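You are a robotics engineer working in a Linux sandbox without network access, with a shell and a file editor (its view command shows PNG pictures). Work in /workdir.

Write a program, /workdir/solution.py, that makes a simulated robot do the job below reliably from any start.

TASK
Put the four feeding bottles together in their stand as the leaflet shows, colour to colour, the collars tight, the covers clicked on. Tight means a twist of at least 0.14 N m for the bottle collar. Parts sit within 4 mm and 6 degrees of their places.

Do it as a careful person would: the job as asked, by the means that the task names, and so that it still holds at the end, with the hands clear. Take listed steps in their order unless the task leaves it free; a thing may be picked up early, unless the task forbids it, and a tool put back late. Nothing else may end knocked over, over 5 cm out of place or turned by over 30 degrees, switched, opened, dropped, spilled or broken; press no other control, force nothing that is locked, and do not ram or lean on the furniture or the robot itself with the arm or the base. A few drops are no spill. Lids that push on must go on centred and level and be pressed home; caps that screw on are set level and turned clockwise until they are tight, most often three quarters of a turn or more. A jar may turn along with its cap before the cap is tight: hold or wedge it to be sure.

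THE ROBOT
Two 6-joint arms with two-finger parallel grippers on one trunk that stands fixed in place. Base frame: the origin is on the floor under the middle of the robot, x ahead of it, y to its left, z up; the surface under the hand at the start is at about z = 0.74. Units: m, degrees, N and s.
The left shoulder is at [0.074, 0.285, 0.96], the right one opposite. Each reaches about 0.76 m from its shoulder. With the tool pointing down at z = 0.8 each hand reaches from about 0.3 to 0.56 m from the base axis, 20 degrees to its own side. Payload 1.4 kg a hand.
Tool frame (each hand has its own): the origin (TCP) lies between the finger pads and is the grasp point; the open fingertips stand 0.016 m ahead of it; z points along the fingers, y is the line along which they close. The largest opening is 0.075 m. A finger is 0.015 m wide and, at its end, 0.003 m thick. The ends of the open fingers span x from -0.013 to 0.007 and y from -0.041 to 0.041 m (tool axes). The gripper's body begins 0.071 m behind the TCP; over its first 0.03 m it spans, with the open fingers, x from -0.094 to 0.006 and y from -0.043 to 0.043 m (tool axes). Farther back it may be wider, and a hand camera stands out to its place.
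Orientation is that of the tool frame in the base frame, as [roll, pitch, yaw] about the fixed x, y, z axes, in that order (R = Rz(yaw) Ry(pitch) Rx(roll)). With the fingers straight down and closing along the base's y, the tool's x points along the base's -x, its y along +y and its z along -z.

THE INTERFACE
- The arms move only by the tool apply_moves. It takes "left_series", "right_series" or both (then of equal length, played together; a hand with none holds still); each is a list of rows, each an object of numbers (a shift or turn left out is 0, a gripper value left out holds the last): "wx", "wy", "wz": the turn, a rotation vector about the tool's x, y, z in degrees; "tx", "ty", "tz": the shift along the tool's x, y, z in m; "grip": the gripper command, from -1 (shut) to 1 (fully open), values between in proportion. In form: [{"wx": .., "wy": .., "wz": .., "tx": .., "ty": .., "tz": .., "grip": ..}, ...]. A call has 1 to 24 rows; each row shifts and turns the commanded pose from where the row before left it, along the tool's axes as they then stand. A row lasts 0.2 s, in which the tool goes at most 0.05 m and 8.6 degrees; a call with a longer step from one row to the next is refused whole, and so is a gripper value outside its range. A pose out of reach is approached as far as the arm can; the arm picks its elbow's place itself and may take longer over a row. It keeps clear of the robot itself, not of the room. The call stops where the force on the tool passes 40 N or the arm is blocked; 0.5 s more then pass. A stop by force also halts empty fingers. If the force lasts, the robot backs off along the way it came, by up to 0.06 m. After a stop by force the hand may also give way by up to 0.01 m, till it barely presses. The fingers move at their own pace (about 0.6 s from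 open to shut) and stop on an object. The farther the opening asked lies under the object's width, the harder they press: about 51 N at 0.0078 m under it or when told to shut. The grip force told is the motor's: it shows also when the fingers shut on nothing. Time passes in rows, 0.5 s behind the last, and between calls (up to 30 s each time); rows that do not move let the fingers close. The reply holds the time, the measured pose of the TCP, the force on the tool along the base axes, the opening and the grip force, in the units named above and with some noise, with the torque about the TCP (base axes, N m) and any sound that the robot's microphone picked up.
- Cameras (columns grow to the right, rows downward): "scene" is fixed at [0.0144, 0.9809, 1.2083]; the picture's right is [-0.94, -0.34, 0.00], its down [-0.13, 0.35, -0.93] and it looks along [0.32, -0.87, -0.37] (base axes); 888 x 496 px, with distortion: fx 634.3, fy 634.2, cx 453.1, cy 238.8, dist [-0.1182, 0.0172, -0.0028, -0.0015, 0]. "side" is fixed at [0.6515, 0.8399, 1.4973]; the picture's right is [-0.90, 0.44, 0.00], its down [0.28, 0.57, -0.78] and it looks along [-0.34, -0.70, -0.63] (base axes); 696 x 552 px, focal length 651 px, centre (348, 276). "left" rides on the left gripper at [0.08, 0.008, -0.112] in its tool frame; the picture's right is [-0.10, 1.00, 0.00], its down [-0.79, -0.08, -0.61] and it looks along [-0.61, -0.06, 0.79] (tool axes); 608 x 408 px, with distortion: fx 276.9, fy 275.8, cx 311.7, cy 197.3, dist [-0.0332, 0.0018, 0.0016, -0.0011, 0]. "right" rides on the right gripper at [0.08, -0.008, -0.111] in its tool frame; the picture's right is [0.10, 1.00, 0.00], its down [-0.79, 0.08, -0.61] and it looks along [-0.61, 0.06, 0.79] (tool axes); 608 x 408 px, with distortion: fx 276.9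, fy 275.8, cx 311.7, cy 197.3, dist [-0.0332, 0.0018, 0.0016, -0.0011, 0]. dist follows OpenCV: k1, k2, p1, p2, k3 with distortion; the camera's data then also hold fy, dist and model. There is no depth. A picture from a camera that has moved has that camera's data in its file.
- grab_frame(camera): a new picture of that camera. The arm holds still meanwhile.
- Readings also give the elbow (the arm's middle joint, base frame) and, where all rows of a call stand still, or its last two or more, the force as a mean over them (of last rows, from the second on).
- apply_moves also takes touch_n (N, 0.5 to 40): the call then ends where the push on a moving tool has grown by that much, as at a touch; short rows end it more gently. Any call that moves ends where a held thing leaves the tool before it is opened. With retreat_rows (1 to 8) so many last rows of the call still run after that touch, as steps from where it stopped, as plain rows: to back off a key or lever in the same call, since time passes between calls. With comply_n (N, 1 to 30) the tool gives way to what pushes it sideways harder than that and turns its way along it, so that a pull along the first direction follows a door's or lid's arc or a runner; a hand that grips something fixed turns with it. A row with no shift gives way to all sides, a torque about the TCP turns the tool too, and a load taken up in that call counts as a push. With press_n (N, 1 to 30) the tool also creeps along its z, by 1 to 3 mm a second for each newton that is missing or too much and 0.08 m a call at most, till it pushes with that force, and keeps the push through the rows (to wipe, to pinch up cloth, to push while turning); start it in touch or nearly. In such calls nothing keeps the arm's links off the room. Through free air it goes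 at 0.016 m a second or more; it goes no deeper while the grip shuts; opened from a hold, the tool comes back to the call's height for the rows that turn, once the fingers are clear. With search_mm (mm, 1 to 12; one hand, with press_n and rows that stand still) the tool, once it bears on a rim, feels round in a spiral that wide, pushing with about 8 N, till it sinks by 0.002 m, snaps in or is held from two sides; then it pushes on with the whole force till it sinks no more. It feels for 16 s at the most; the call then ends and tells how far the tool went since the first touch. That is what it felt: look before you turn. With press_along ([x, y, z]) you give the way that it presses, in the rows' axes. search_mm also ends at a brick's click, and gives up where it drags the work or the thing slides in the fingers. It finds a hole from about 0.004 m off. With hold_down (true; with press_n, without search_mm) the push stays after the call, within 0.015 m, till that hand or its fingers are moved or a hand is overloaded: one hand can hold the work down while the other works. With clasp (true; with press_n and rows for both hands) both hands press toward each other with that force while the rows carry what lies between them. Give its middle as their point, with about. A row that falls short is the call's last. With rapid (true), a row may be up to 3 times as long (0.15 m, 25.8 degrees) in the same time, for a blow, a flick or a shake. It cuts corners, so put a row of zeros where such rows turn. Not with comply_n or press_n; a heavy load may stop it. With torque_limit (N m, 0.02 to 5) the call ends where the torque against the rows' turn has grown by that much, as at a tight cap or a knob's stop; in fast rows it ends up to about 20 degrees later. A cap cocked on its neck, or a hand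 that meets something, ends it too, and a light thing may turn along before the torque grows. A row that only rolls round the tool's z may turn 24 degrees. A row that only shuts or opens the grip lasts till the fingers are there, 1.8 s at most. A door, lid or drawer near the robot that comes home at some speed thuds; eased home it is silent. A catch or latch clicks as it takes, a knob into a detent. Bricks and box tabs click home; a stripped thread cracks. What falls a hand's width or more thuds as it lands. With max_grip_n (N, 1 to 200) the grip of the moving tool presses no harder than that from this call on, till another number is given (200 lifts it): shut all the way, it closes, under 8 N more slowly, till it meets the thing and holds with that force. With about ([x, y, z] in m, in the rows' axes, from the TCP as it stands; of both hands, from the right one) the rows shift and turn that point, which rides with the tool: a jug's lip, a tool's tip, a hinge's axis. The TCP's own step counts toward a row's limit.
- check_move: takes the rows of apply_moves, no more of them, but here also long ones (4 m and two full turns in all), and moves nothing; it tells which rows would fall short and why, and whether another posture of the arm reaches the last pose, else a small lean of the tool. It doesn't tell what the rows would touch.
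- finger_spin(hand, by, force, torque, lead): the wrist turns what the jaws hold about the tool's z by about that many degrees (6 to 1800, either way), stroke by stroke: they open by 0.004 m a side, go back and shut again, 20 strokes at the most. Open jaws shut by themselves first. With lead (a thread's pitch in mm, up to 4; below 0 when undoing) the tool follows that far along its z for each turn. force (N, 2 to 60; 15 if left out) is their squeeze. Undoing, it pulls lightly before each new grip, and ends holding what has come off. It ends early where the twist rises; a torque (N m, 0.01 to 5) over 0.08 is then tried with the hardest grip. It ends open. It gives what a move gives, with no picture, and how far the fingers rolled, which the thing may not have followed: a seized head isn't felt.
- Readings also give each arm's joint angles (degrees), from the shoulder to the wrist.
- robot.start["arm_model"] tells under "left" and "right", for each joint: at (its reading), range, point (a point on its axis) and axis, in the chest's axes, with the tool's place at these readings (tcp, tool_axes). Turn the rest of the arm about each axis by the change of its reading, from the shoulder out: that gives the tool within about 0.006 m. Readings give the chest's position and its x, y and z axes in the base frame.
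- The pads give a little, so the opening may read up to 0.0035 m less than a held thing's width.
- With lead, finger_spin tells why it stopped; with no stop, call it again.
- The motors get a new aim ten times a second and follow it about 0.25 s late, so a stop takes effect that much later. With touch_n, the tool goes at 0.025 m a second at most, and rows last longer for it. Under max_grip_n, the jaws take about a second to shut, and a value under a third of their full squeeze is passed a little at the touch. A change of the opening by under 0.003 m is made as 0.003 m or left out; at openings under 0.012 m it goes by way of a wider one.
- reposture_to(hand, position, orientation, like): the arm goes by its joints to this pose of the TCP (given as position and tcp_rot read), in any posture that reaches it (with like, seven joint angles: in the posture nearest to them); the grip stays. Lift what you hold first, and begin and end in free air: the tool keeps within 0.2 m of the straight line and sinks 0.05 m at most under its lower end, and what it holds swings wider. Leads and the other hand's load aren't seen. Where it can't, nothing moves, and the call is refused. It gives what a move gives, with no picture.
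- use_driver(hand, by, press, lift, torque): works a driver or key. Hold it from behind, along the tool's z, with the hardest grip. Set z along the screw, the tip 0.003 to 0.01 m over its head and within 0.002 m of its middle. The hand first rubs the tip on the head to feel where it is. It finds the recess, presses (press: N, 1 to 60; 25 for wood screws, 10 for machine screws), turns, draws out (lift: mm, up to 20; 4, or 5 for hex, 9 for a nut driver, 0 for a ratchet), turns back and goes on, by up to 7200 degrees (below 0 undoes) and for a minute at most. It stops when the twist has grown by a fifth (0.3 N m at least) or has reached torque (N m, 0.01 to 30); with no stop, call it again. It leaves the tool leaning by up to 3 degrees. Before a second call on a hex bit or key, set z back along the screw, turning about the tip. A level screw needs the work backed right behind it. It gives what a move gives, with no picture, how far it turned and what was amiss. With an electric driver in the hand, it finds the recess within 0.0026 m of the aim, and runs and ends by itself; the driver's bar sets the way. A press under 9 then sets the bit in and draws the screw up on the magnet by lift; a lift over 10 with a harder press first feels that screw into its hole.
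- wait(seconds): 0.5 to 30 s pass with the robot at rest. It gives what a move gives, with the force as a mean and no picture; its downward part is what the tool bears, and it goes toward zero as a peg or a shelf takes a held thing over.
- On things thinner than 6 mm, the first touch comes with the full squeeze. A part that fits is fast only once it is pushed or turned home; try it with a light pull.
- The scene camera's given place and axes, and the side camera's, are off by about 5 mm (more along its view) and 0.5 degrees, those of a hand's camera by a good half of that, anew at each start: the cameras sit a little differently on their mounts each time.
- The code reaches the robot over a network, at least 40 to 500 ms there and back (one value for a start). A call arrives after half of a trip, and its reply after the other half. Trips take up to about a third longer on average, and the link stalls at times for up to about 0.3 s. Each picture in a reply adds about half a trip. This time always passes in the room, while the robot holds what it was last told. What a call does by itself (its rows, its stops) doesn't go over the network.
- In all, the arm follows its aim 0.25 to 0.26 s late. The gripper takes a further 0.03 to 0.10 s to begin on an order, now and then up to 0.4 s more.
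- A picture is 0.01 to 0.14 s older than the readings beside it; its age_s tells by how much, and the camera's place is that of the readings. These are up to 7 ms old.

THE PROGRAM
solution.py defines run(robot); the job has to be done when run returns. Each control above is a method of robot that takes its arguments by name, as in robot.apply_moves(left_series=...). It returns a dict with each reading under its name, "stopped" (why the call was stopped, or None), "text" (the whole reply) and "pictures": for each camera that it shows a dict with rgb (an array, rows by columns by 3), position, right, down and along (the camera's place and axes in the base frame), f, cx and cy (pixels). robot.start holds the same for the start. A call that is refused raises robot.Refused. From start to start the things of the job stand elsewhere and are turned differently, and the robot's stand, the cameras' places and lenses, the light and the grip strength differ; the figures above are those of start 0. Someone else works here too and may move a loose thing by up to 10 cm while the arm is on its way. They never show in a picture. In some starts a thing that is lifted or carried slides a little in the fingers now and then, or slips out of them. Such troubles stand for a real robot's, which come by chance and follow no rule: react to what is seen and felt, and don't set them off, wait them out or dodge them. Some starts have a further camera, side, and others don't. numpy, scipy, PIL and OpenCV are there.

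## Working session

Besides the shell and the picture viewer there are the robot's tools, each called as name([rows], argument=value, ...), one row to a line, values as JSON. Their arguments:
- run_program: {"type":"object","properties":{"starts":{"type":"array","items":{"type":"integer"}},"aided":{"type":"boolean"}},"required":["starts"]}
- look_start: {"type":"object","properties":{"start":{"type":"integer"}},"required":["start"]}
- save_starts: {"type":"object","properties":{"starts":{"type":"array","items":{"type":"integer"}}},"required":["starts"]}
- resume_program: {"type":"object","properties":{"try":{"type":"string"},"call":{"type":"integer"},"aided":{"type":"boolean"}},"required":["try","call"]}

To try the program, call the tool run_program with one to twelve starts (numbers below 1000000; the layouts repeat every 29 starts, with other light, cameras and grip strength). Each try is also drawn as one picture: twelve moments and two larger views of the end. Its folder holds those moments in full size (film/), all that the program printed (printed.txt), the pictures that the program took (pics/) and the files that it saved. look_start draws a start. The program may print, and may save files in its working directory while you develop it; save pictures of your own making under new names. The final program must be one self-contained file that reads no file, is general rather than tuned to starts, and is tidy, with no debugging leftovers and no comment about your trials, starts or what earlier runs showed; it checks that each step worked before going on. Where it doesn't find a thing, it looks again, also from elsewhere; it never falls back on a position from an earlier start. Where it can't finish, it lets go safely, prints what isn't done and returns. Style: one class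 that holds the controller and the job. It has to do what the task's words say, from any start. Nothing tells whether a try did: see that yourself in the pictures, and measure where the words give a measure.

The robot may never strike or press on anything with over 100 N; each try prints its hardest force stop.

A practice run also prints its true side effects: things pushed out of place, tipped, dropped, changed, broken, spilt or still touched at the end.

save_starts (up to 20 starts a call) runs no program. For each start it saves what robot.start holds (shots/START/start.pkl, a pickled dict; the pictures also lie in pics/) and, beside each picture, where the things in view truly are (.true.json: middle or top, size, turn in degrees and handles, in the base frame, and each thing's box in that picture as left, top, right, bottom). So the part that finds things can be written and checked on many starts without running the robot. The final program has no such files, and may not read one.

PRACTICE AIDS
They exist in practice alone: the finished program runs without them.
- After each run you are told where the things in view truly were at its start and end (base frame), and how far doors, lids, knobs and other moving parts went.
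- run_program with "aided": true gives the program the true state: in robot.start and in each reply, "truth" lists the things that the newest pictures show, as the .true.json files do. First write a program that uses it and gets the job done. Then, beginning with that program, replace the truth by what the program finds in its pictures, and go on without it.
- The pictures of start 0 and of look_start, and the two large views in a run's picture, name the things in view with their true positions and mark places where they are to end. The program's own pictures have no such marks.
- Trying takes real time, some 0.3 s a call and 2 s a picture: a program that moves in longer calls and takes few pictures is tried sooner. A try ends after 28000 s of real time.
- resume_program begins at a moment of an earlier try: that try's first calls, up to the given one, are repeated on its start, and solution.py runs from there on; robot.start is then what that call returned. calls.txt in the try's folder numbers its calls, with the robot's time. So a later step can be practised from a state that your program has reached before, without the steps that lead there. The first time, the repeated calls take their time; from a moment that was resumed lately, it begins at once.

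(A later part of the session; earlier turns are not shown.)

```bash
cd /workdir && cat src/i_job.py; ls src tools; cat tools/why.py; cat /tmp/layouts.txt
```

```text
    # ------------------------------------------------------------ screwing and pressing

    def wedged(self, poses, ring, leans):
        """Poses that go along with a bottle as it is leant in its ring by these rotation vectors."""
        lift = 0.02 * np.sin(np.minimum(norm(leans), 7 * DEG))
        return shifted(swung(poses, self.stack(ring)[0].foot + 0.016 * UP, leans), np.multiply.outer(lift, UP))

    def bearing_costs(self, hand, poses, way, gap, point, force, skip=()):
        """The costs of poses in which a point of the tool is to push, as the wrist gives way to that."""
        give = np.abs(yielding(self.solve(hand, poses), point, force)[..., 3:]).max(-1) / DEG
        strain = (give / 7) ** 2 + np.select([give < 10, give < 12.5], [0, TIGHT_SPOT], np.inf)
        return self.costs(hand, poses, way, gap, skip) + strain

    def side_pushes(self, ring, size):
        """Level pushes of that size, each with a cost. They go more along the stand than across, not to tip it."""
        pose = self.stand()[0]
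        inward = pose[:3, 1] * np.sign(pose[:3, 1] @ (pose[:3, 3] - ring.foot))
        ways = [(0, 0), (180, 0.3), (45, 1), (-45, 1), (135, 1.2), (-135, 1.2)] if size else [(0, 0)]
        return [(size * turn(2, angle * DEG) @ inward, cost) for angle, cost in ways]

    def choose_stroke(self, collar, force, push, longest):
        """The best clockwise stroke round a collar, bearing down with that force or less and pushing it aside."""
        grip, best = GRIPS["collar"][0], Record(cost=np.inf)
        centre = self.seat(collar)[0] + grip.height * UP
        tilts = np.arange(-55, 56, 5) * DEG
        poses = poses_round(centre, UP, tilts, PINCH)
        for down, penalty in ((force, 0), (0.85 * force, 3), (0.7 * force, 6)):
            for hand in SIDE if best.cost > penalty + 5 else []:
                upright = self.bearing_costs(hand, poses, 0.04 * UP, 0.06, PINCH, -down * UP) + np.c_[tilts] ** 2
                for side, cost in self.side_pushes(collar.ring, push):
                    cost, lean = cost + upright + penalty, WEDGE * np.cross(UP, unit(side))
                    if push and cost.min() + 2.5 < best.cost:
                        cost += self.bearing_costs(hand, self.wedged(poses, collar.ring, lean), 0 * UP, grip.width,
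                                                   PINCH, side - down * UP, self.stack(collar.ring)) / 2
                    worst = cost
                    for steps in range(1, round(longest / SPINS[1]) + 1):
                        worst = np.maximum(worst, np.roll(cost, steps, 1))
                        total = worst.min() + 2.5 * longest / SPINS[steps]
                        if steps > 1 and total < best.cost:
                            pose = shifted(poses.reshape(-1, 4, 4)[worst.argmin()], -centre)
                            best = Record(cost=total, hand=hand, force=down, push=side, lean=lean, pose=pose,
                                          angle=SPINS[steps])
        if not np.isfinite(best.cost):
            raise RuntimeError("no hand can turn it")
        return best

    def turn_collar(self, collar, stroke, start):
        """Grips the collar, turns it through one stroke and lets go. It is tight if it stops the wrist twice."""
        hand, centre = stroke.hand, carry(start, PINCH[None])[0]

        def sweep(first, last, rows, **options):
            """Moves between two states: the angle turned, the share of the bottle's lean, and the push."""
            angle, share, force = np.linspace(first, last, rows + 1)[1:].T
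            poses = self.wedged(swung(start, centre, -np.c_[angle] * UP), collar.ring, np.c_[share] * stroke.lean)
            return self.bear(hand, poses, PINCH, force, np.c_[share] * stroke.push / stroke.force - UP, **options)

        self.set_gap(hand, 0, 40)
        if abs(self.gap(hand) - GRIPS["collar"][0].width) > 0.005:
            raise RuntimeError("the fingers have missed it")
        sweep((0, 0, 0), (0, 0, stroke.force), 5)
        wedge, angle, stops = stroke.lean.any(), 0.0, 0
        if wedge:
            sweep((0, 0, stroke.force), (0, 1, stroke.force), 6)
        while True:
            rows = int((stroke.angle - angle) / ((3.3 if wedge else 7) * DEG)) + 1
            stop = sweep((angle, 1, stroke.force), (stroke.angle, 1, stroke.force), rows, torque_limit=TIGHT_TORQUE)
            turned = (start[:3, :3] @ self.tool(hand)[:3, :3].T @ rotation(stroke.lean))[:2, 0]
            angle = (np.arctan2(turned[1], turned[0]) + 1) % (2 * np.pi) - 1
            stops += "torque" in str(stop)
            if stops == 2 or "torque" not in str(stop) or angle > stroke.angle - 5 * DEG:
                break
            sweep((angle, 1, 0), (angle, 1, stroke.force), 5)
        force = 0 if stop else stroke.force
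        if wedge:
            sweep((angle, 1, force), (angle, 0, force), 4)
        sweep((angle, 0, force), (angle, 0, 0), 4 if force else 1)
        self.set_gap(hand, 0.06)
        back = np.linspace(angle, 0, 2 + int(abs(angle) / (7.5 * DEG)))
        self.go(hand, self.solve(hand, swung(start, centre, -np.c_[back] * UP)))
        return stops == 2

    def screw(self, collar, stroke, angle):
        """Turns a collar stroke by stroke till it is tight, by that angle at most. Returns whether it is tight."""
        hand, stack = stroke.hand, self.stack(collar.ring)

        def start(height=0.0):
            return shifted(stroke.pose, self.seat(collar)[0] + (GRIPS["collar"][0].height - 0.002 + height) * UP)

        self.park(other_hand(hand))
        self.set_gap(hand, 0.06)
        if norm(self.miss(hand, start())[0]) > 0.005 or self.miss(hand, start())[1] > 3 * DEG:
            self.travel(hand, self.solve(hand, start(0.04)))
            self.look(hand)
            self.settle(hand, start(0.03), 0.002)
            self.glide(hand, start(0.002), 0.012)
        tight = False
        while angle > 0 and not tight:
            self.settle(hand, start(), 0.0015)
            tight, angle = self.turn_collar(collar, stroke, start()), angle - stroke.angle
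            self.unsettle(collar.ring, 1 + stroke.lean.any())
            self.doubt([collar], [0, 0, 0.0015], 0.01)
            self.look(hand)
        self.rise(hand, 0.04)
        return tight

    def tighten(self, collar):
        """Runs the collar down with the bottle pushed on the stand, then wedges the bottle in its ring to finish."""
        self.screw(collar, self.choose_stroke(collar, 11, 0, 210 * DEG), 560 * DEG)
        if not any(self.screw(collar, self.choose_stroke(collar, 15, push, 70 * DEG), 200 * DEG) for push in (4, 5.5)):
            raise RuntimeError("it does not come tight")
        bottle = self.stack(collar.ring)[0]
        self.tie(collar, bottle, TIGHT_SEAT, [0.0005, 0.0005, 0.003], 0.04)
        self.verify(collar, fresh=True)
        if (collar.foot - bottle.foot)[2] > TIGHT_SEAT + 0.0025:
            raise RuntimeError("it has not gone down its thread")

    def click(self, cover):
        """Presses a cover home with the shut fingertips."""
        bottle = self.stack(cover.ring)[0]

        def top():
            return bottle.foot + (HANDLING["cover"].seat + PROFILES["cover"][-1, 1]) * bottle.axis

        tilts, choices = np.arange(-55, 56, 2.5) * DEG, []
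        for hand in SIDE:
            for slant in (0, 0.07, 0.14):  # a push that slants outwards spares the wrist of a stretched arm
                out = slant * unit((top() - arm_base(hand)) * [1, 1, 0])
                poses = poses_round(-0.045 * out, UP, tilts, FINGERTIP)
                cost = self.bearing_costs(hand, shifted(poses, top()), 0.04 * UP, 0, FINGERTIP, 20 * (out - UP),
                                          [cover])
                cost += 1.5 * np.c_[tilts] ** 2 + 6 * slant + self.random.uniform(0, cover.setbacks // 2)
                choices.append((cost.min(), hand, out - UP, poses.reshape(-1, 4, 4)[cost.argmin()]))
        cost, hand, way, pose = min(choices, key=lambda choice: choice[0])
        if not np.isfinite(cost):
            raise RuntimeError("no hand can press it")
        self.park(other_hand(hand))
        self.set_gap(hand, 0, 20)
        self.travel(hand, self.solve(hand, shifted(pose, top() + 0.04 * UP)))
        self.look(hand)
        self.settle(hand, shifted(pose, top() + 0.008 * UP), 0.0015)
        self.glide(hand, shifted(pose, top()), 0.004)
        for before, force in ((0, 12), (12, 24), (24, 32)):
            stopped = self.bear(hand, shifted(pose, top()), FINGERTIP, np.linspace(before, force, 5)[1:], way)
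            if stopped or "snap" in self.heard:
                break
        cover.done = "snap" in self.heard
        self.bear(hand, shifted(pose, top()), FINGERTIP, np.linspace(0 if stopped else force, 0, 6)[1:], way)
        self.rise(hand, 0.04)
        self.set_gap(hand, 0.06)
        self.unsettle(cover.ring)
        if "snap" not in self.heard:
            self.verify(cover, fresh=True)
            raise RuntimeError("it has not clicked")
        self.look(hand)

    # ------------------------------------------------------------ the job

    def seat(self, part):
        """Where a part's foot and axis belong."""
        if part.kind == "bottle":
            return part.ring.foot + PLATE * UP, UP
        bottle = self.stack(part.ring)[0]
        return bottle.foot + HANDLING[part.kind].seat * bottle.axis, bottle.axis.copy()

    def off_seat(self, part):
        """How far a part is from its seat, and by what angle."""
        foot, axis = self.seat(part)
        return norm(part.foot - foot + HANDLING[part.kind].rim * (part.axis - axis)), angle_between(part.axis, axis)

    @staticmethod
    def apart(part, point):
        """How far a part's axis passes from a point, seen from above."""
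        heights = np.linspace(0, PROFILES[part.kind][-1, 1], 7)
        return norm((part.foot + np.outer(heights, part.axis) - point)[:, :2]).min()

    def unsettle(self, ring, scale=1):
        """Allows for what a touch may have done to a bottle in its ring, and to the stand."""
        standing = [part for part in self.parts if self.in_stand(part)]
        self.doubt(standing, scale * np.array([0.0005, 0.0005, 0]), [0, 0, 0.004 * scale], ring.foot)
        if self.stack(ring):
            self.doubt(self.stack(ring), [0.001, 0.001, 0], 0.003)

    def expect_seated(self, part):
        """Takes a part to be on its seat, till a look tells otherwise."""
        self.unsettle(part.ring)
        if part.kind == "bottle":
            self.tie(part, part.ring, PLATE, [0.0015, 0.0015, 0.0003], 0.012)
        else:
            self.tie(part, self.stack(part.ring)[0], HANDLING[part.kind].seat, 0.0015,
                     0.015 if part.kind == "cover" else 0.035)
        part.known, part.lost, part.fitted = True, False, True

    def verify(self, part, fresh=False):
        """Makes sure that a fitted part shows on its seat. If not, it and those above it count as loose."""
        how = HANDLING[part.kind]
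        for tried in range(4):
            if fresh or tried:
                self.inspect(part.foot + GRIPS[part.kind][0].height * part.axis, 0.2)
            shift, angle = self.off_seat(part)
            seen = (part.match > 0.45 or tried > 1 and part.filled > 0.75) and part.share > 0.15
            if seen and shift < 0.005 and angle < 8 * DEG:
                return
            self.doubt([part], 0.002 * tried, 0.08 * tried, part.foot + how.rim * part.axis)
        for other in self.stack(part.ring):
            if other.index[0] >= part.index[0]:
                other.fitted = other.done = False
        part.lost = not seen
        raise RuntimeError(f"the {part.kind} does not sit in its place")

    def make_way(self, others):
        """Takes the first of these parts that a hand can get at to a free spot. Returns whether there was one."""
        for other in others:
            plan = self.plan(other, aside=True)
            if np.isfinite(plan.cost):
                self.pick(other, plan)
                self.lay_down(other, plan.spot)
                return True
        return False

    def bring(self, part):
        """Takes a part to its seat, or a step nearer to it. Returns whether it is there."""
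        shift, angle = self.off_seat(part)
        if shift > 0.004 or angle > 7 * DEG:
            loose = [other for other in self.parts[4:] if other is not part and not (other.lost or other.fitted)]
            if self.make_way(other for other in loose if self.apart(other, part.ring.foot) < 0.03 or (
                    part.kind == "bottle" != other.kind and not part.setbacks // 3 and self.walled_in(other))):
                return False
            plan = self.plan(part)
            if plan.cost > TIGHT_SPOT and self.make_way(
                    other for other in loose if self.in_the_way(other, part, plan.cost)):
                return False
            if not np.isfinite(plan.cost):
                raise RuntimeError("no hand can get it to its place")
            part.failed.append(plan)  # unless it works
            self.pick(part, plan)
            if plan.spot:
                self.lay_down(part, plan.spot)
                part.failed.pop()
                return False
            self.put(part, lambda: self.seat(part), HANDLING[part.kind].pauses)
            self.expect_seated(part)
            self.rise(plan.hand, 0.045)
            self.look(plan.hand)
        part.fitted = True
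        self.verify(part)
        return True

    def advance(self, part):
        """Does the next thing that a part needs."""
        self.heard = ""
        if not part.known and self.apart(part, part.ring.foot) < 0.015:  # it has slipped out right over its seat
            self.expect_seated(part)
            self.verify(part, fresh=True)
        for other in self.parts[4:]:
            if other.setbacks < MOST_SETBACKS and not self.search(other):
                other.setbacks += 3
        if part.lost or not self.find_stand():
            raise RuntimeError("it, or the stand, is nowhere to be seen")
        if not part.fitted and not self.bring(part):
            part.setbacks += 0.5
            return
        if part.kind == "collar":
            self.verify(self.stack(part.ring)[2])
            self.tighten(part)
        elif part.kind == "cover":
            self.click(part)
        part.done = True

    def next_part(self):
        """Of the parts whose turn it is by the leaflet, the one in hand or else the one that is easiest to take."""
        for level, kind in enumerate(HANDLING):
            due = [part for part in self.parts if part.kind == kind and not part.done and part.setbacks < MOST_SETBACKS
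                   and sum(below.done for below in self.stack(part.ring)) == level]
            due = [part for part in due if part.setbacks // 3 == min(other.setbacks for other in due) // 3]
            if len(due) > 1:
                return min(due, key=lambda part: 0 if part.setbacks or part.fitted or part.lost else min(
                    self.grasps(hand, part, GRIPS[kind][0])[1].min() for hand in SIDE))
            if due:
                return due[0]
        return None

    def share_out(self):
        """Gives each part its ring: by colour, and the vents and teats in their order from right to left."""
        for kind in HANDLING:
            parts, rings = [part for part in self.parts if part.kind == kind], self.rings
            if parts[0].paint == parts[1].paint:
                parts, rings = (sorted(things, key=lambda thing: thing.foot[1]) for things in (parts, rings))
            for part, ring in zip(parts, rings):
                part.ring = ring

    def work(self):
        while self.knocks < MOST_KNOCKS and (part := self.next_part()):
            try:
                self.advance(part)
            except (RuntimeError, self.robot.Refused) as trouble:
                print(f"The {part.kind} for the {part.ring.paint} ring: {trouble}.")
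                part.setbacks += 1
                self.recover()

    def finish(self):
        """Lets go of everything, takes the hands clear, and tells what is not done."""
        for hand in SIDE:
            try:
                self.let_go(hand)
                self.park(hand)
            except (RuntimeError, self.robot.Refused) as trouble:
                print(f"The {hand} hand is not parked: {trouble}.")
        left = [f"a {part.paint} {part.kind}" for part in self.parts[4:] if not part.done]
        print("Not done: " + ", ".join(left) + "." if left else "All four bottles are put together.")

    def run(self):
        try:
            self.survey()
            self.share_out()
            self.work()
        except (RuntimeError, self.robot.Refused) as trouble:
            print(f"Stopped: {trouble}.")
        self.finish()


def run(robot):
    BottleJob(robot).run()
src:
a_head.py
b_geom.py
c_vis.py
d_see.py
e_move.py
f_survey.py
g_plan.py
h_handle.py
i_job.py

tools:
__pycache__
bl.py
bl2.py
bl3.py
build.sh
bundle.py
calib.py
castev.py
castev2.py
col.py
desc.py
dm.py
drop.py
dry.py
ed.py
edges.py
ends.py
ev.py
fix.py
flip.py
flip2.py
full.py
geo.py
holds.py
idt.py
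kerr.py
kerr2.py
kerr3.py
last.py
lg.sh
mont.py
near.py
plot.py
raw.py
redo.py
redo_43.txt
redo_44.txt
redo_48.txt
redo_56.txt
replay.py
stiff.py
surv.py
survey_only.py
top.py
tr.py
truth.py
up.py
wedge.py
why.py
why2.py
wl.py
"""why.py run start name : why a part can't be picked (after the earlier kinds are fitted)"""
import sys;sys.path.insert(0,'/workdir/lib');sys.path.insert(0,'/workdir/tools')
from dev import *
os.chdir('/tmp')
def load(run,s,ck=None):
    class Rb: start=pickle.load(open('/workdir/shots/%d/start.pkl'%(s%29),'rb'));Refused=KeyError
    J=Dev(Rb());J.keep=0;J.log=lambda *a:None
    f=f'/workdir/runs/{run}_start{s}/ck_{ck}.pkl' if ck else sorted(glob.glob(f'/workdir/runs/{run}_start{s}/ck_*.pkl'),key=os.path.getmtime)[0]
    J.unpack(pickle.load(open(f,'rb')));J.surveyed=True
    if J.work_area is None: feet=np.array([p.foot for p in J.parts if p.known]);J.work_area=feet.min(0)+.04,feet.max(0)
    if J.parts[4].ring is None or not ck:
        J.share_out()
        for p in J.parts: p.setbacks=0
    return J
def limiter(J,hand,q,gap,skip=()):
    c,r=J.balls(hand,q[None],gap);c=c[0];R={'table':c[:,2]-TABLE+.003}
    for n,(kind,foot,axis) in [(J.nm(p),(p.kind,p.foot,p.axis)) for p in J.parts if p.known and not any(p is o for o in skip)]+[('post%d'%i,p) for i,p in enumerate(J.posts)]:
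        o=c-foot;al=o@axis;out=norm(o-al[:,None]*axis)
        R[n]=np.min([outside_by(np.stack([out-ra,np.maximum(s-al,al-e)],-1)) for ra,s,e in HULLS[kind]],0)
    for n,b in {**J.boxes,'stand':J.stand()}.items(): R[n]=from_box(c,*b)
    n=min(R,key=lambda n:(R[n]-r).min());return n,(R[n]-r).argmin()
def why(J,hand,poses,ways,gap,skip=()):
    P=poses.reshape(-1,4,4);W=np.broadcast_to(ways,poses.shape[:-2]+(3,)).reshape(-1,3);ok=P[:,2,2]<.2;P=P[ok];W=W[ok]
    q=J.solve(hand,shifted(P[:,None],np.array([[0],[.2],[.55],[1]])*W[:,None]));m=np.minimum(q-JOINT_LOW,JOINT_HIGH-q)
    m0=m[:,0].min(1);mm=m.min((1,2));i=mm.argmax()
    o='  %s at-grip ok %d, with way %d (best margin %.0f joint %d)'%(hand,(m0>1.5*DEG).sum(),(mm>1.5*DEG).sum(),mm[i]/DEG,m[i].min(0).argmin())
    ok=mm>1.5*DEG
    if ok.any():
        room=np.array([J.clearance(hand,q[ok,k],parked(other_hand(hand)),gap,skip=skip) for k in range(4)]);i=room.min(0).argmax();k=room[:,i].argmin()
        o+=' best room %.1f at stage %d %s z %s'%(room[k,i]*1e3,k,limiter(J,hand,q[ok][i,k],gap,skip),P[ok][i,:3,2])
    print(o)
def whypart(J,p):
    print(J.nm(p),p.foot*1e3,p.axis,'ring',p.ring.foot*1e3)
    for g in GRIPS[p.kind]:
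        print(' grip',g.height);poses=poses_round(p.foot+g.height*p.axis,p.axis,LEANS,PINCH+[0,0,g.short])
        for h in SIDE: why(J,h,poses,-STANDOFF*poses[...,:3,2],g.opening)
    g=GRIPS[p.kind][0];print(' fit');poses=poses_round(J.seat(p)[0]+g.height*UP,UP,LEANS,PINCH)
    for h in SIDE: why(J,h,poses,HANDLING[p.kind].pauses[0]*UP,g.opening,[p])
if __name__=='__main__':
    J=load(sys.argv[1],int(sys.argv[2]))
    while p:=J.next_part():
        if p.lost: p.setbacks=99;continue
        seat=J.seat(p)[0]
        if J.plan(p,seat).cost==np.inf: whypart(J,p)
        J.set_part(p,seat,UP,.001,.01);p.fitted=p.done=True
040_start87 040_start88 040_start89 029_start32 029_start34 040_start93 040_start94 040_start124 029_start38 040_start98 045_start70 034_start43 034_start44 040_start103 034_start46 034_start48 028_start50 045_start109 028_start53 040_start112 040_start113 045_start27 049_start144 
```

```bash
cd /workdir && cat src/h_handle.py; cat src/e_move.py
```

```text
    # ------------------------------------------------------------ handling

    def pick(self, part, plan):
        """Takes a part up as planned, following it with the camera on the way in."""
        hand, pose, how, planned = plan.hand, plan.pose, HANDLING[part.kind], self.where(part)
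        self.park(other_hand(hand))
        self.set_gap(hand, plan.grip.opening)
        way = way_out(pose, plan.grip)
        self.travel(hand, self.solve(hand, shifted(pose, STANDOFF * way)))
        for short, within in ((0.025, 0.003), (0.0, 0.0015)):
            self.doubt([part], [0.002, 0.002, 0], [0, 0, 0.03])
            self.look(hand)
            part.lost |= part.share > 0.4 and part.match < 0.4 and not (part.setbacks and part.filled > 0.85)
            goal = aligned(pose, *planned, *self.where(part))
            if part.lost or norm((goal - pose)[:3, 3]) > 0.008 or angle_between(planned[1], part.axis) > 10 * DEG:
                raise RuntimeError("it is not where it was")
            self.glide(hand, shifted(goal, (short + 0.003) * way), 0.012)
            self.settle(hand, shifted(goal, short * way), within)
        self.set_gap(hand, 0, how.force)
        if not 0.5 * plan.grip.width < self.gap(hand) < plan.grip.opening - 0.003:
            part.lost = True
            raise RuntimeError("the fingers have missed it")
        tool = self.tool(hand)
        at_stand = from_box(part.foot, *self.stand()) < 0.02 or part.foot[2] > TABLE + 0.03
        foot, axis = ([1, 0, 1] * (vector @ tool[:3, :3]) for vector in (part.foot - tool[:3, 3], part.axis))
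        part.hand, part.grip, self.arms[hand].held = hand, plan.grip, part
        self.set_part(part, foot, axis, [0.001, 0.001, 0.001], 0.01)
        self.rise(hand, how.pauses[0] if at_stand else 0.03)
        self.check_hold(part)

    def check_hold(self, part, strict=True, swing=0):
        """Measures how a part lies in the fingers, where it may have swung so many degrees. Returns its slide."""
        if self.gap(part.hand) < 0.003:
            raise RuntimeError("it has slipped out of the fingers")
        foot, axis = part.foot.copy(), part.axis.copy()
        self.doubt([part], [0.001, 0.0002, 0.001], [0.003, 0.01 + swing / 500, 0.003], PINCH)
        view = self.look(part.hand)
        if part.match < 0.75:
            self.find_in_fingers(view, part, swing)
        if part.match < 0.35:
            self.find_in_fingers(view, part, 32)
        if strict and part.match < 0.25 and part.filled < 0.6 and part.share > 0.15:
            raise RuntimeError("it does not show in the fingers")
        return max(norm(part.foot - foot), 0.05 * angle_between(part.axis, axis))

    def placing(self, part, foot, axis, drop):
        """The best tool pose in which to bring the held part down on a place; None if there is none."""
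        poses = swung(aligned(self.tool(part.hand), *self.where(part), foot, axis), foot, np.c_[SPINS] * axis)
        cost = self.costs(part.hand, poses, drop * UP, part.grip.opening)
        return poses[cost.argmin()] if np.isfinite(cost.min()) else None

    def put(self, part, place, pauses, strict=True):
        """Sets the held part down where place() says, and lets go. It is checked at two heights on the way."""
        hand, how, (high, low), nudge = part.hand, HANDLING[part.kind], pauses, NUDGES[0]

        def above(height):
            aside = turn(2, np.arctan2(-pose[0, 1], pose[1, 1])) @ nudge
            return shifted(aligned(pose, *self.where(part, pose), *place()), height * UP + aside)

        for _ in range(4):
            pose = self.placing(part, *place(), high)
            if pose is None:
                raise RuntimeError("the hand cannot put it there")
            self.travel(hand, self.solve(hand, above(high)))
            slide = self.check_hold(part, strict, 16 * (part.kind == "vent"))  # its long tube swings easily
            if strict and self.stand_lost:
                raise RuntimeError("the stand is not where it was")
            if slide < 0.005:
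                break
        self.settle(hand, above(high), 0.002, part.foot)
        for tried, nudge in enumerate(NUDGES):
            self.glide(hand, above(low + 0.002), 0.015)
            self.check_hold(part, strict and part.kind != "vent", 8 * bool(tried))
            self.settle(hand, above(low), 0.0012, part.foot)
            self.glide(hand, above(0.6 * low), 0.008)
            if self.feel_down(part, above, how.press * strict) < how.proud or not strict:
                break
            self.ease(hand)
        else:
            raise RuntimeError("it does not go down on its place")
        if part.kind == "teat":  # it goes over the vent's knob only as it gets round again
            self.set_gap(hand, self.gap(hand) + 0.0065, how.force)
            self.bear(hand, above(-0.002), part.foot, [0])
        elif part.kind == "collar" and abs(place()[1][2]) < 0.1:  # on its side, it topples unless it is quite flat
            self.set_gap(hand, 0, 1.5)
            self.bear(hand, above(-0.006), part.foot, [1, 2])
        else:
            self.ease(hand)
        self.let_go(hand)

    def feel_down(self, part, above, press):
        """Lowers the held part till it stays put under that push. Returns how high over its place it is."""
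        def height():
            return -self.miss(part.hand, above(0), part.foot)[0][2]

        force, floor = 0, 0.003 if part.kind == "teat" else -0.003
        for _ in range(14):
            before = height()
            self.bear(part.hand, above(max(before - 0.005, floor - 0.003)), part.foot, [force])
            if self.gap(part.hand) < 0.003:
                raise RuntimeError("it has slipped out of the fingers")
            stuck, caught = before - height() < 0.0018, height() > HANDLING[part.kind].proud
            if height() < floor or stuck and force >= (min(press, 1.5) if caught else press):
                break
            force = force + 1.5 if stuck else max(force - 1.5, 0)
        return height()

    def let_go(self, hand):
        """Opens the fingers; a part that they held is taken to be where it was then."""
        part = self.arms[hand].held
        if part:
            self.set_part(part, *self.where(part), 0.004, 0.1)
            part.hand = self.arms[hand].held = None
        self.set_gap(hand, part.grip.opening if part else self.gap(hand) + 0.014)

    def lay_down(self, part, planned=None):
        """Sets the held part down on the table, at the planned spot or at one that the hand can get to."""
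        hand, (near, held_axis) = part.hand, self.where(part)
        tilts = RESTING_TILTS[part.kind] + [angle_between(held_axis, UP) / DEG]  # if need be, just as it is held
        spots = [planned] * bool(planned) + [spot for tilt in tilts for spot in self.free_spots(part, near, tilt)]
        for spare, (foot, axis) in product((0, 0.006, 0.015), spots):  # the hand may need room under the part
            if self.placing(part, foot + spare * UP, axis, 0.03) is not None:
                self.put(part, lambda: (foot + spare * UP, axis), (0.03, 0.012), strict=False)
                lying = abs(axis[2]) < 0.999
                self.set_part(part, foot, axis, [0.004, 0.004, 0.0003], np.array([0.005, 0.005, 0.1]) * lying)
                self.rise(hand, 0.05)
                self.look(hand)
                part.lost |= (lying or spare > 0) and part.match < 0.6
                return
        raise RuntimeError("there is no room to set it down")

    def free_hand(self, hand):
        """After a setback: opens the fingers, lifts the hand clear, and lays down what it still holds."""
        part = self.arms[hand].held
        self.call("wait", seconds=0.5)
        if part and self.gap(hand) < 0.003:
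            self.let_go(hand)
            part.known, part.lost, part.foot[2] = False, True, TABLE
        elif not part and self.reply[hand + "_gripper_force"] > 2:
            self.let_go(hand)
        if self.tool(hand)[2, 3] < TABLE + 0.22:
            self.rise(hand, HANDLING[part.kind].pauses[0] if self.arms[hand].held else 0.05)
        if self.arms[hand].held:
            self.check_hold(part, False, 16)
            self.lay_down(part)

    def recover(self):
        for hand, arm in self.arms.items():
            for _ in range(3):
                try:
                    self.free_hand(hand)
                    break
                except (RuntimeError, self.robot.Refused) as trouble:
                    print(f"The {hand} hand is not free yet: {trouble}.")
            if arm.held:
                arm.held.lost = True
                self.let_go(hand)

    # ------------------------------------------------------------ keeping clear

    def balls(self, hand, q, gap, load=None):
        """Balls (x, y, z, radius) that fill the arm, the hand and a held part, for each set of joint angles."""
        points, tool = true_arm(hand, self.arms[hand].state, q)
        local = [HAND]
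        for z, near, far, thick in FINGER:
            radius = thick / 2
            for x in np.linspace(near + radius, far - radius, 3 if z > -0.04 else 4):
                local.append([[x, side * (gap / 2 + radius), z, radius] for side in (1, -1)])
        if load:
            for radius, low, high in HULLS[load.kind]:
                heights = np.linspace(low, high, 2 + int((high - low) / max(radius, 0.012)))
                heights = np.clip(heights, min(low + radius * 0.6, high), max(high - radius * 0.6, low))
                local.append([[*(load.foot + height * load.axis), radius * 1.1] for height in heights])
        local = np.concatenate(local)
        links = ARM[:, :4] @ points - ARM[:, 4:5] * wrist_axis(tool, q)[..., None, :]
        return np.concatenate([carry(tool, local[:, :3]), links], -2), np.r_[local[:, 3], ARM[:, 5]]

    def clearance(self, hand, q, other_q, gap, load=None, skip=()):
        """The least distance of the arm from the other arm and everything else, for each set of joint angles."""
        centres, radii = self.balls(hand, q, gap, load)
        low, high = centres.min((0, 1)) - 0.12, centres.max((0, 1)) + 0.12
        room = centres[..., 2] - TABLE + 0.003  # the table's height is known better than the rest
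        things = [(part.kind, part.foot, part.axis) for part in self.parts
                  if part.known and not part.hand and not any(part is other for other in skip)]
        for kind, foot, axis in things + self.posts:
            if (low - 0.06 < foot).all() and (foot < high + 0.06).all():
                near = norm(centres - foot) < 0.2
                offsets = centres[near] - foot
                along = offsets @ axis
                out = norm(offsets - along[:, None] * axis)
                for radius, start, end in HULLS[kind]:
                    beyond = np.stack([out - radius, np.maximum(start - along, along - end)], -1)
                    room[near] = np.minimum(room[near], outside_by(beyond))
        for box in self.fixtures():
            room = np.minimum(room, from_box(centres, *box))
        others, sizes = self.balls(other_hand(hand), other_q, FULL_GAP)
        for centre, size in zip(others, sizes):
            if size > 0.01 and (low < centre).all() and (centre < high).all():
                room = np.minimum(room, norm(centres - centre) - size - 0.01)
        return np.minimum((room - radii).min(-1), self.room_from_body(hand, q))

    def room_from_body(self, hand, q):
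        """How far the camera and the gripper keep from the robot's body as the robot reckons, by its readings."""
        centres = carry(forward(q)[1], GUARDS[:, :3])
        trunk = from_box(centres + arm_base(hand), *self.boxes["robot"]) - GUARDS[:, 3]
        return np.minimum(trunk.min(-1), norm(centres[..., 0, :]) - 0.105)

    def headroom(self, hand, q):
        """How far the arm and its load keep above any loose part, wherever that may have been put."""
        centres, radii = self.balls(hand, q, self.gap(hand), self.arms[hand].held)
        bottles = any(part.kind == "bottle" and not part.fitted and not part.hand for part in self.parts)
        return (centres[..., 2] - radii).min(-1) - TABLE - (0.135 if bottles else 0.065)

    def costs(self, hand, poses, ways, gap, skip=()):
        """How awkward each pose is, with the straight way out of it; infinite where it can't be used."""
        cost = np.full(poses.shape[:-2], np.inf)
        rough = inverse(shifted(poses, -arm_base(hand)))
        usable = ((rough > JOINT_LOW - 5 * DEG) & (rough < JOINT_HIGH + 5 * DEG)).all(-1) & (poses[..., 2, 2] < 0.2)
        ways = np.broadcast_to(ways, cost.shape + (3,))[usable]
        path = shifted(poses[usable][:, None], np.array([[0], [0.2], [0.55], [1]]) * ways[:, None])
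        if len(path):
            q = self.solve(hand, path)
            margin = np.minimum(q - JOINT_LOW, JOINT_HIGH - q).min(1)
            each = 2 * np.exp(-margin / (6 * DEG)).sum(1) + 0.3 * np.abs(q[:, 0, 4])
            each += 4 * np.exp(-margin[:, 2] / (7 * DEG))  # a straight elbow leaves no reach for corrections
            each[margin.min(1) < 1.5 * DEG] = np.inf
            for k, weight in enumerate((1.0, 0.7, 0.7, 0.7)):
                left = np.isfinite(each)
                if left.any():
                    room = self.clearance(hand, q[left, k], parked(other_hand(hand)), gap, skip=skip)
                    each[left] += weight * (3 * np.exp(-room / 0.004) + 0.5 * np.exp(-room / 0.015))
                    each[left] += np.select([room > 0.002, room > -0.003], [0, TIGHT_SPOT], np.inf)
            cost[usable] = each
        return cost

    def route(self, hand, goal):
        """Joint angles to pass on a free way to the goal."""
        start, given = self.joints(hand), (self.joints(other_hand(hand)), self.gap(hand), self.arms[hand].held)
        ends = self.clearance(hand, np.array([start, goal]), *given)

        def safety(path):
            """The share of the wanted margin that a path keeps; near its ends less margin is wanted."""
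            q = np.concatenate([np.linspace(a, b, 2 + int(np.abs(b - a).max() / (2.5 * DEG)))
                                for a, b in zip(path, path[1:])])
            tcp, room = forward(q)[1][:, :3, 3], self.clearance(hand, q, *given)
            away = norm(tcp - tcp[[0, -1], None])
            shares = (room + 0.003 - np.minimum(ends, 0.01)[:, None]) / (0.3 * away + 1e-6)
            aside = norm((tcp - tcp[[0, -1], None])[..., :2]).min(0)
            low = (self.headroom(hand, q) < 0) & (aside > 0.08)
            return min(np.maximum(shares.max(0), room / 0.03).min(), 1 - 0.4 * low.any())

        def raised(q, rise):
            pose = forward(q)[1]
            pose = shifted(pose, rise * (UP - 0.4 * heading(q[0])))
            return np.clip(inverse(pose), JOINT_LOW, JOINT_HIGH)

        paths = [[start, raised(start, up), raised(goal, down), goal]
                 for up in (0, 0.05, 0.1, 0.16, 0.22) for down in (0, 0.05, 0.1, 0.16, 0.22)]
        for _ in range(150):
            path = paths[self.random.integers(25)]
            via = raised((start + goal) / 2 + self.random.normal(0, 15 * DEG, 6), self.random.uniform(0, 0.25))
            paths.append(path[:2] + [via] + path[2:])
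        best, safest = 0.15, None
        for tried, path in enumerate(sorted(paths, key=lambda path: norm(np.diff(path, axis=0)).sum())):
            share = safety(path)
            if share > best:
                best, safest = share, path
            if best >= 1 - tried / 150:
                break
        if safest is None:
            raise RuntimeError(f"the {hand} arm has no free way")
        return safest

    # ------------------------------------------------------------ moving

    def call(self, name, **arguments):
        self.reply = getattr(self.robot, name)(**arguments)
        self.heard += str(self.reply.get("heard") or "")
        return self.reply["stopped"] or ("it is out of reach" if "out of reach" in self.reply["text"] else None)

    def play(self, hand, path, leads=None, **options):
        """Moves through joint readings, aiming ahead by friction's lag and by the leads that a push needs.

        Returns why the robot stopped early, if it did.
        """
        arm = self.arms[hand]
        aims = [arm.aim]
        for q, lead in zip(path, np.zeros(len(path)) if leads is None else leads):
            full = np.sign(q - arm.q) * JOINT_LAG
            arm.q, arm.lag = q, full + (arm.lag - full) * np.exp(-np.abs(q - arm.q) / (0.2 * DEG))
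            aims.extend(steps_between(aims[-1], forward(q + arm.lag + lead)[1], 0.049, 8.5 * DEG))
        arm.aim, steps = aims[-1], np.linalg.inv(aims[:-1]) @ aims[1:]
        rows = [dict(zip(("tx", "ty", "tz", "wx", "wy", "wz"), row.tolist()))
                for row in np.c_[steps[:, :3, 3], rotation_vector(steps[:, :3, :3]) / DEG]]
        if norm(steps[-1, :3, 3]) > 0.012:
            rows.append({"tx": 0.0})  # time for the arm to catch up
        for first in range(0, len(rows), 24):
            if stopped := self.call("apply_moves", **{hand + "_series": rows[first:first + 24]}, **options):
                break
        if stopped or leads is None:  # most of a miss is put down to friction, the rest to the aim
            lag = np.clip(arm.lag + 0.75 * (arm.q - self.joints(hand)), -1.5 * JOINT_LAG, 1.5 * JOINT_LAG)
            arm.q, arm.lag = self.joints(hand), lag * (not stopped)
            arm.aim = forward(arm.q + arm.lag)[1]
        return stopped

    def go(self, hand, path):
        """Moves through free air. If something holds the soft arm up, it goes back the way it came."""
        arm = self.arms[hand]
        start, end = arm.q, forward(path[-1])[1]
        if stopped := self.play(hand, path) or "leant" in self.reply["text"] and "it is blocked":
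            self.knocks += "force" in stopped or "blocked" in stopped
            raise RuntimeError(f"the {hand} arm was stopped: {stopped}")
        if norm((end - read_pose(self.reply, hand))[:3, 3]) > 0.028:
            arm.q, arm.aim = path[-1], end
            self.play(hand, [*path[-2::-1], start])
            raise RuntimeError(f"the {hand} arm has not arrived")

    def glide(self, hand, pose, step=0.025):
        """Moves straight to a true pose."""
        start, end = forward(np.array([self.arms[hand].q, self.solve(hand, pose)]))[1]
        self.go(hand, np.clip(inverse(steps_between(start, end, step, 6 * DEG)), JOINT_LOW + DEG, JOINT_HIGH - DEG))

    def rise(self, hand, height):
        self.glide(hand, shifted(self.tool(hand), height * UP))

    def bear(self, hand, poses, point, forces, way=-UP, **options):
        """Moves through true poses while a point of the tool pushes that way with these forces."""
        q = self.solve(hand, np.broadcast_to(poses, (len(forces), 4, 4)))
        return self.play(hand, q, yielding(q, point, np.c_[forces] * way), **options)

    def ease(self, hand):
        """Takes the push off a hand without moving it."""
        self.arms[hand].q, self.arms[hand].lag = self.joints(hand), np.zeros(6)
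        self.play(hand, [self.joints(hand)])

    def miss(self, hand, pose, point=PINCH):
        """How far a point of the tool is from where that pose has it, and by what angle the tool is off."""
        tool = self.tool(hand)
        return (pose - tool)[:3] @ np.r_[point, 1], norm(rotation_vector(pose[:3, :3] @ tool[:3, :3].T))

    def settle(self, hand, pose, within=0.001, point=PINCH):
        """Repeats a straight move till the soft joints have got there, and backs off if something holds them up."""
        shifts = []
        for _ in range(7):
            shift, angle = self.miss(hand, pose, point)
            if norm(shift) < within and angle < 0.5 * DEG + 5 * within:
                break
            if norm(shift) * sum(shift @ old > 0.6 * old @ old for old in shifts[-2:]) > 0.009:
                self.glide(hand, shifted(self.tool(hand), -2 * shift))
                raise RuntimeError(f"the {hand} hand does not get to its place")
            swinging = len(shifts) > 1 and shift @ shifts[-1] < -0.5 * shifts[-1] @ shifts[-1]
            shifts.append(shift)
            self.glide(hand, between(self.tool(hand), pose, 0.5 if swinging else 1))

    def travel(self, hand, q):
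        """Goes to these joint angles by a free way."""
        corners, path = self.route(hand, q), []
        for start, goal in zip(corners, corners[1:]):
            fine = np.linspace(start, goal, 200)
            poses = forward(fine)[1]
            steps = np.linalg.inv(poses[:-1]) @ poses[1:]
            rows = np.cumsum(np.maximum(norm(steps[:, :3, 3]) / 0.042,
                                        norm(rotation_vector(steps[:, :3, :3])) / (7.5 * DEG)))
            if rows[-1] > 0.01:
                count = int(rows[-1]) + 1
                path.extend(fine[1:][np.searchsorted(rows, np.arange(1, count + 1) / count * rows[-1] - 1e-9)])
        if path:
            self.go(hand, path)

    def set_gap(self, hand, gap, force=200):
        grip = float(np.clip(2 * gap / FULL_GAP - 1, -1, 1))
        self.call("apply_moves", **{hand + "_series": [{"grip": grip}]}, max_grip_n=force)

    def park(self, hand):
        if norm(parked(hand) - self.joints(hand)) > 10 * DEG:
            self.travel(hand, parked(hand))
```

View /workdir/runs/047_start144/film/11_1620s.png

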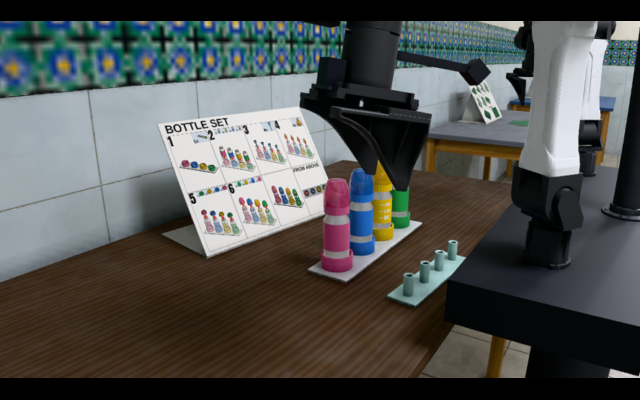

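```bash
cd /workdir && cat tools/dry.py; cat tools/full.py; cat tools/build.sh; diff /tmp/solution_046.py lib/job.py; grep -n "TIGHT_SPOT\b.*=\|MOST_KNOCKS =\|MOST_SETBACKS =\|DETOUR =\|RESTING_COST =" src/a_head.py; nproc
```

```text
"""dry.py run_start ... : plays the whole job from the survey's checkpoint, with moves left out"""
import sys;sys.path.insert(0,'/workdir/lib');sys.path.insert(0,'/workdir/tools')
from dev import *
from why import load
from multiprocessing import Pool
import io,contextlib
os.chdir('/tmp')
def dry(a,stop=None):
    J=load(a.split('_')[0],int(a.split('start')[1]));out=[];t=time.process_time();J.save=lambda n:None
    for p in J.parts:
        if p.lost and p.known: p.lost=False
        if p.lost: p.setbacks=99;out.append(J.nm(p)+':LOST')
    def pick(p,r):
        if stop and r.cost>TIGHT_SPOT: stop(J,p)
        out.append('%s:%.0f'%(p.kind[:3],r.cost)+('(h%.0f%s)>'%(r.grip.height*1e3,'s%.0f'%(r.grip.short*1e3) if r.grip.short else '') if r.spot else '')+'!!'*int(r.cost>TIGHT_SPOT))
    def lay(p,spot): J.set_part(p,*spot,.001,.01)
    def put(p,place,pauses): J.set_part(p,*place(),.001,.01)
    def screw(c,k,a): out.append('[%s%.0f/%.0f/%.0fN%s]'%(k.hand[0],k.cost,k.angle/DEG,k.force,'D'*int(abs(k.push[0])>2))+'!!'*int(k.cost>TIGHT_SPOT));return True
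    def recover():
        out.append('**FAIL**');J.cur.setbacks=99
        if stop: stop(J,J.cur)
    adv=J.advance
    def advance(p): J.cur=p;adv(p)
    J.advance=advance;J.pick=pick;J.lay_down=lay;J.put=put;J.screw=screw;J.recover=recover
    J.rise=J.look=J.verify=J.park=J.set_gap=J.travel=J.settle=J.glide=lambda *a,**k:None
    def bear(h,P,pt,f,way):
        J.heard='snap'
        if f[0]==2: out.append('{%s%.0f/%.2f/%.0f}'%(h[0],np.arccos(-P[2,2])/DEG,norm(way[:2]),np.abs(yielding(J.solve(h,P),pt,20*way)).max()/DEG))
    J.bear=bear;J.search=lambda p:True
    f=io.StringIO()
    with contextlib.redirect_stdout(f if not stop else sys.stdout): J.work()
    return '%s cpu %.0f '%(a,time.process_time()-t)+' '.join(out)+' '+f.getvalue().replace('\n',' ')
if __name__=='__main__':
    for r in Pool(2).imap(dry,sys.argv[1:]): print(r,flush=True)
import sys;sys.path.insert(0,'/workdir/lib')
from dev import *
def run(robot):
    J=Dev(robot)
    guarded(J,J.run);J.log('END t %.0f cpu %.0f pics %d calls %d'%(J.robot.t,time.process_time(),J.npic,J.robot.n),'not done',[J.nm(p) for p in J.parts[4:] if not p.done])
#!/bin/bash
cat /workdir/src/[a-z]_*.py > /workdir/lib/job.py
34c34
<                    [-28, -35, 8, 13], [-47, -50, 8, 22], [-62, -92, 8, 23]]) / 1000
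---
>                    [-28, -35, 8, 13], [-47, -68, 8, 22], [-62, -92, 8, 23]]) / 1000
924c924
<             for x in np.linspace(near + radius, far - radius, 3 if z > -0.05 else 4):
---
>             for x in np.linspace(near + radius, far - radius, 3 if z > -0.04 else 4):
110:MOST_SETBACKS = 9
111:MOST_KNOCKS = 6
124:DETOUR = 1.5
125:RESTING_COST = 0.8
126:TIGHT_SPOT = 20  # the cost of a pose in which the hand may brush something
2
```

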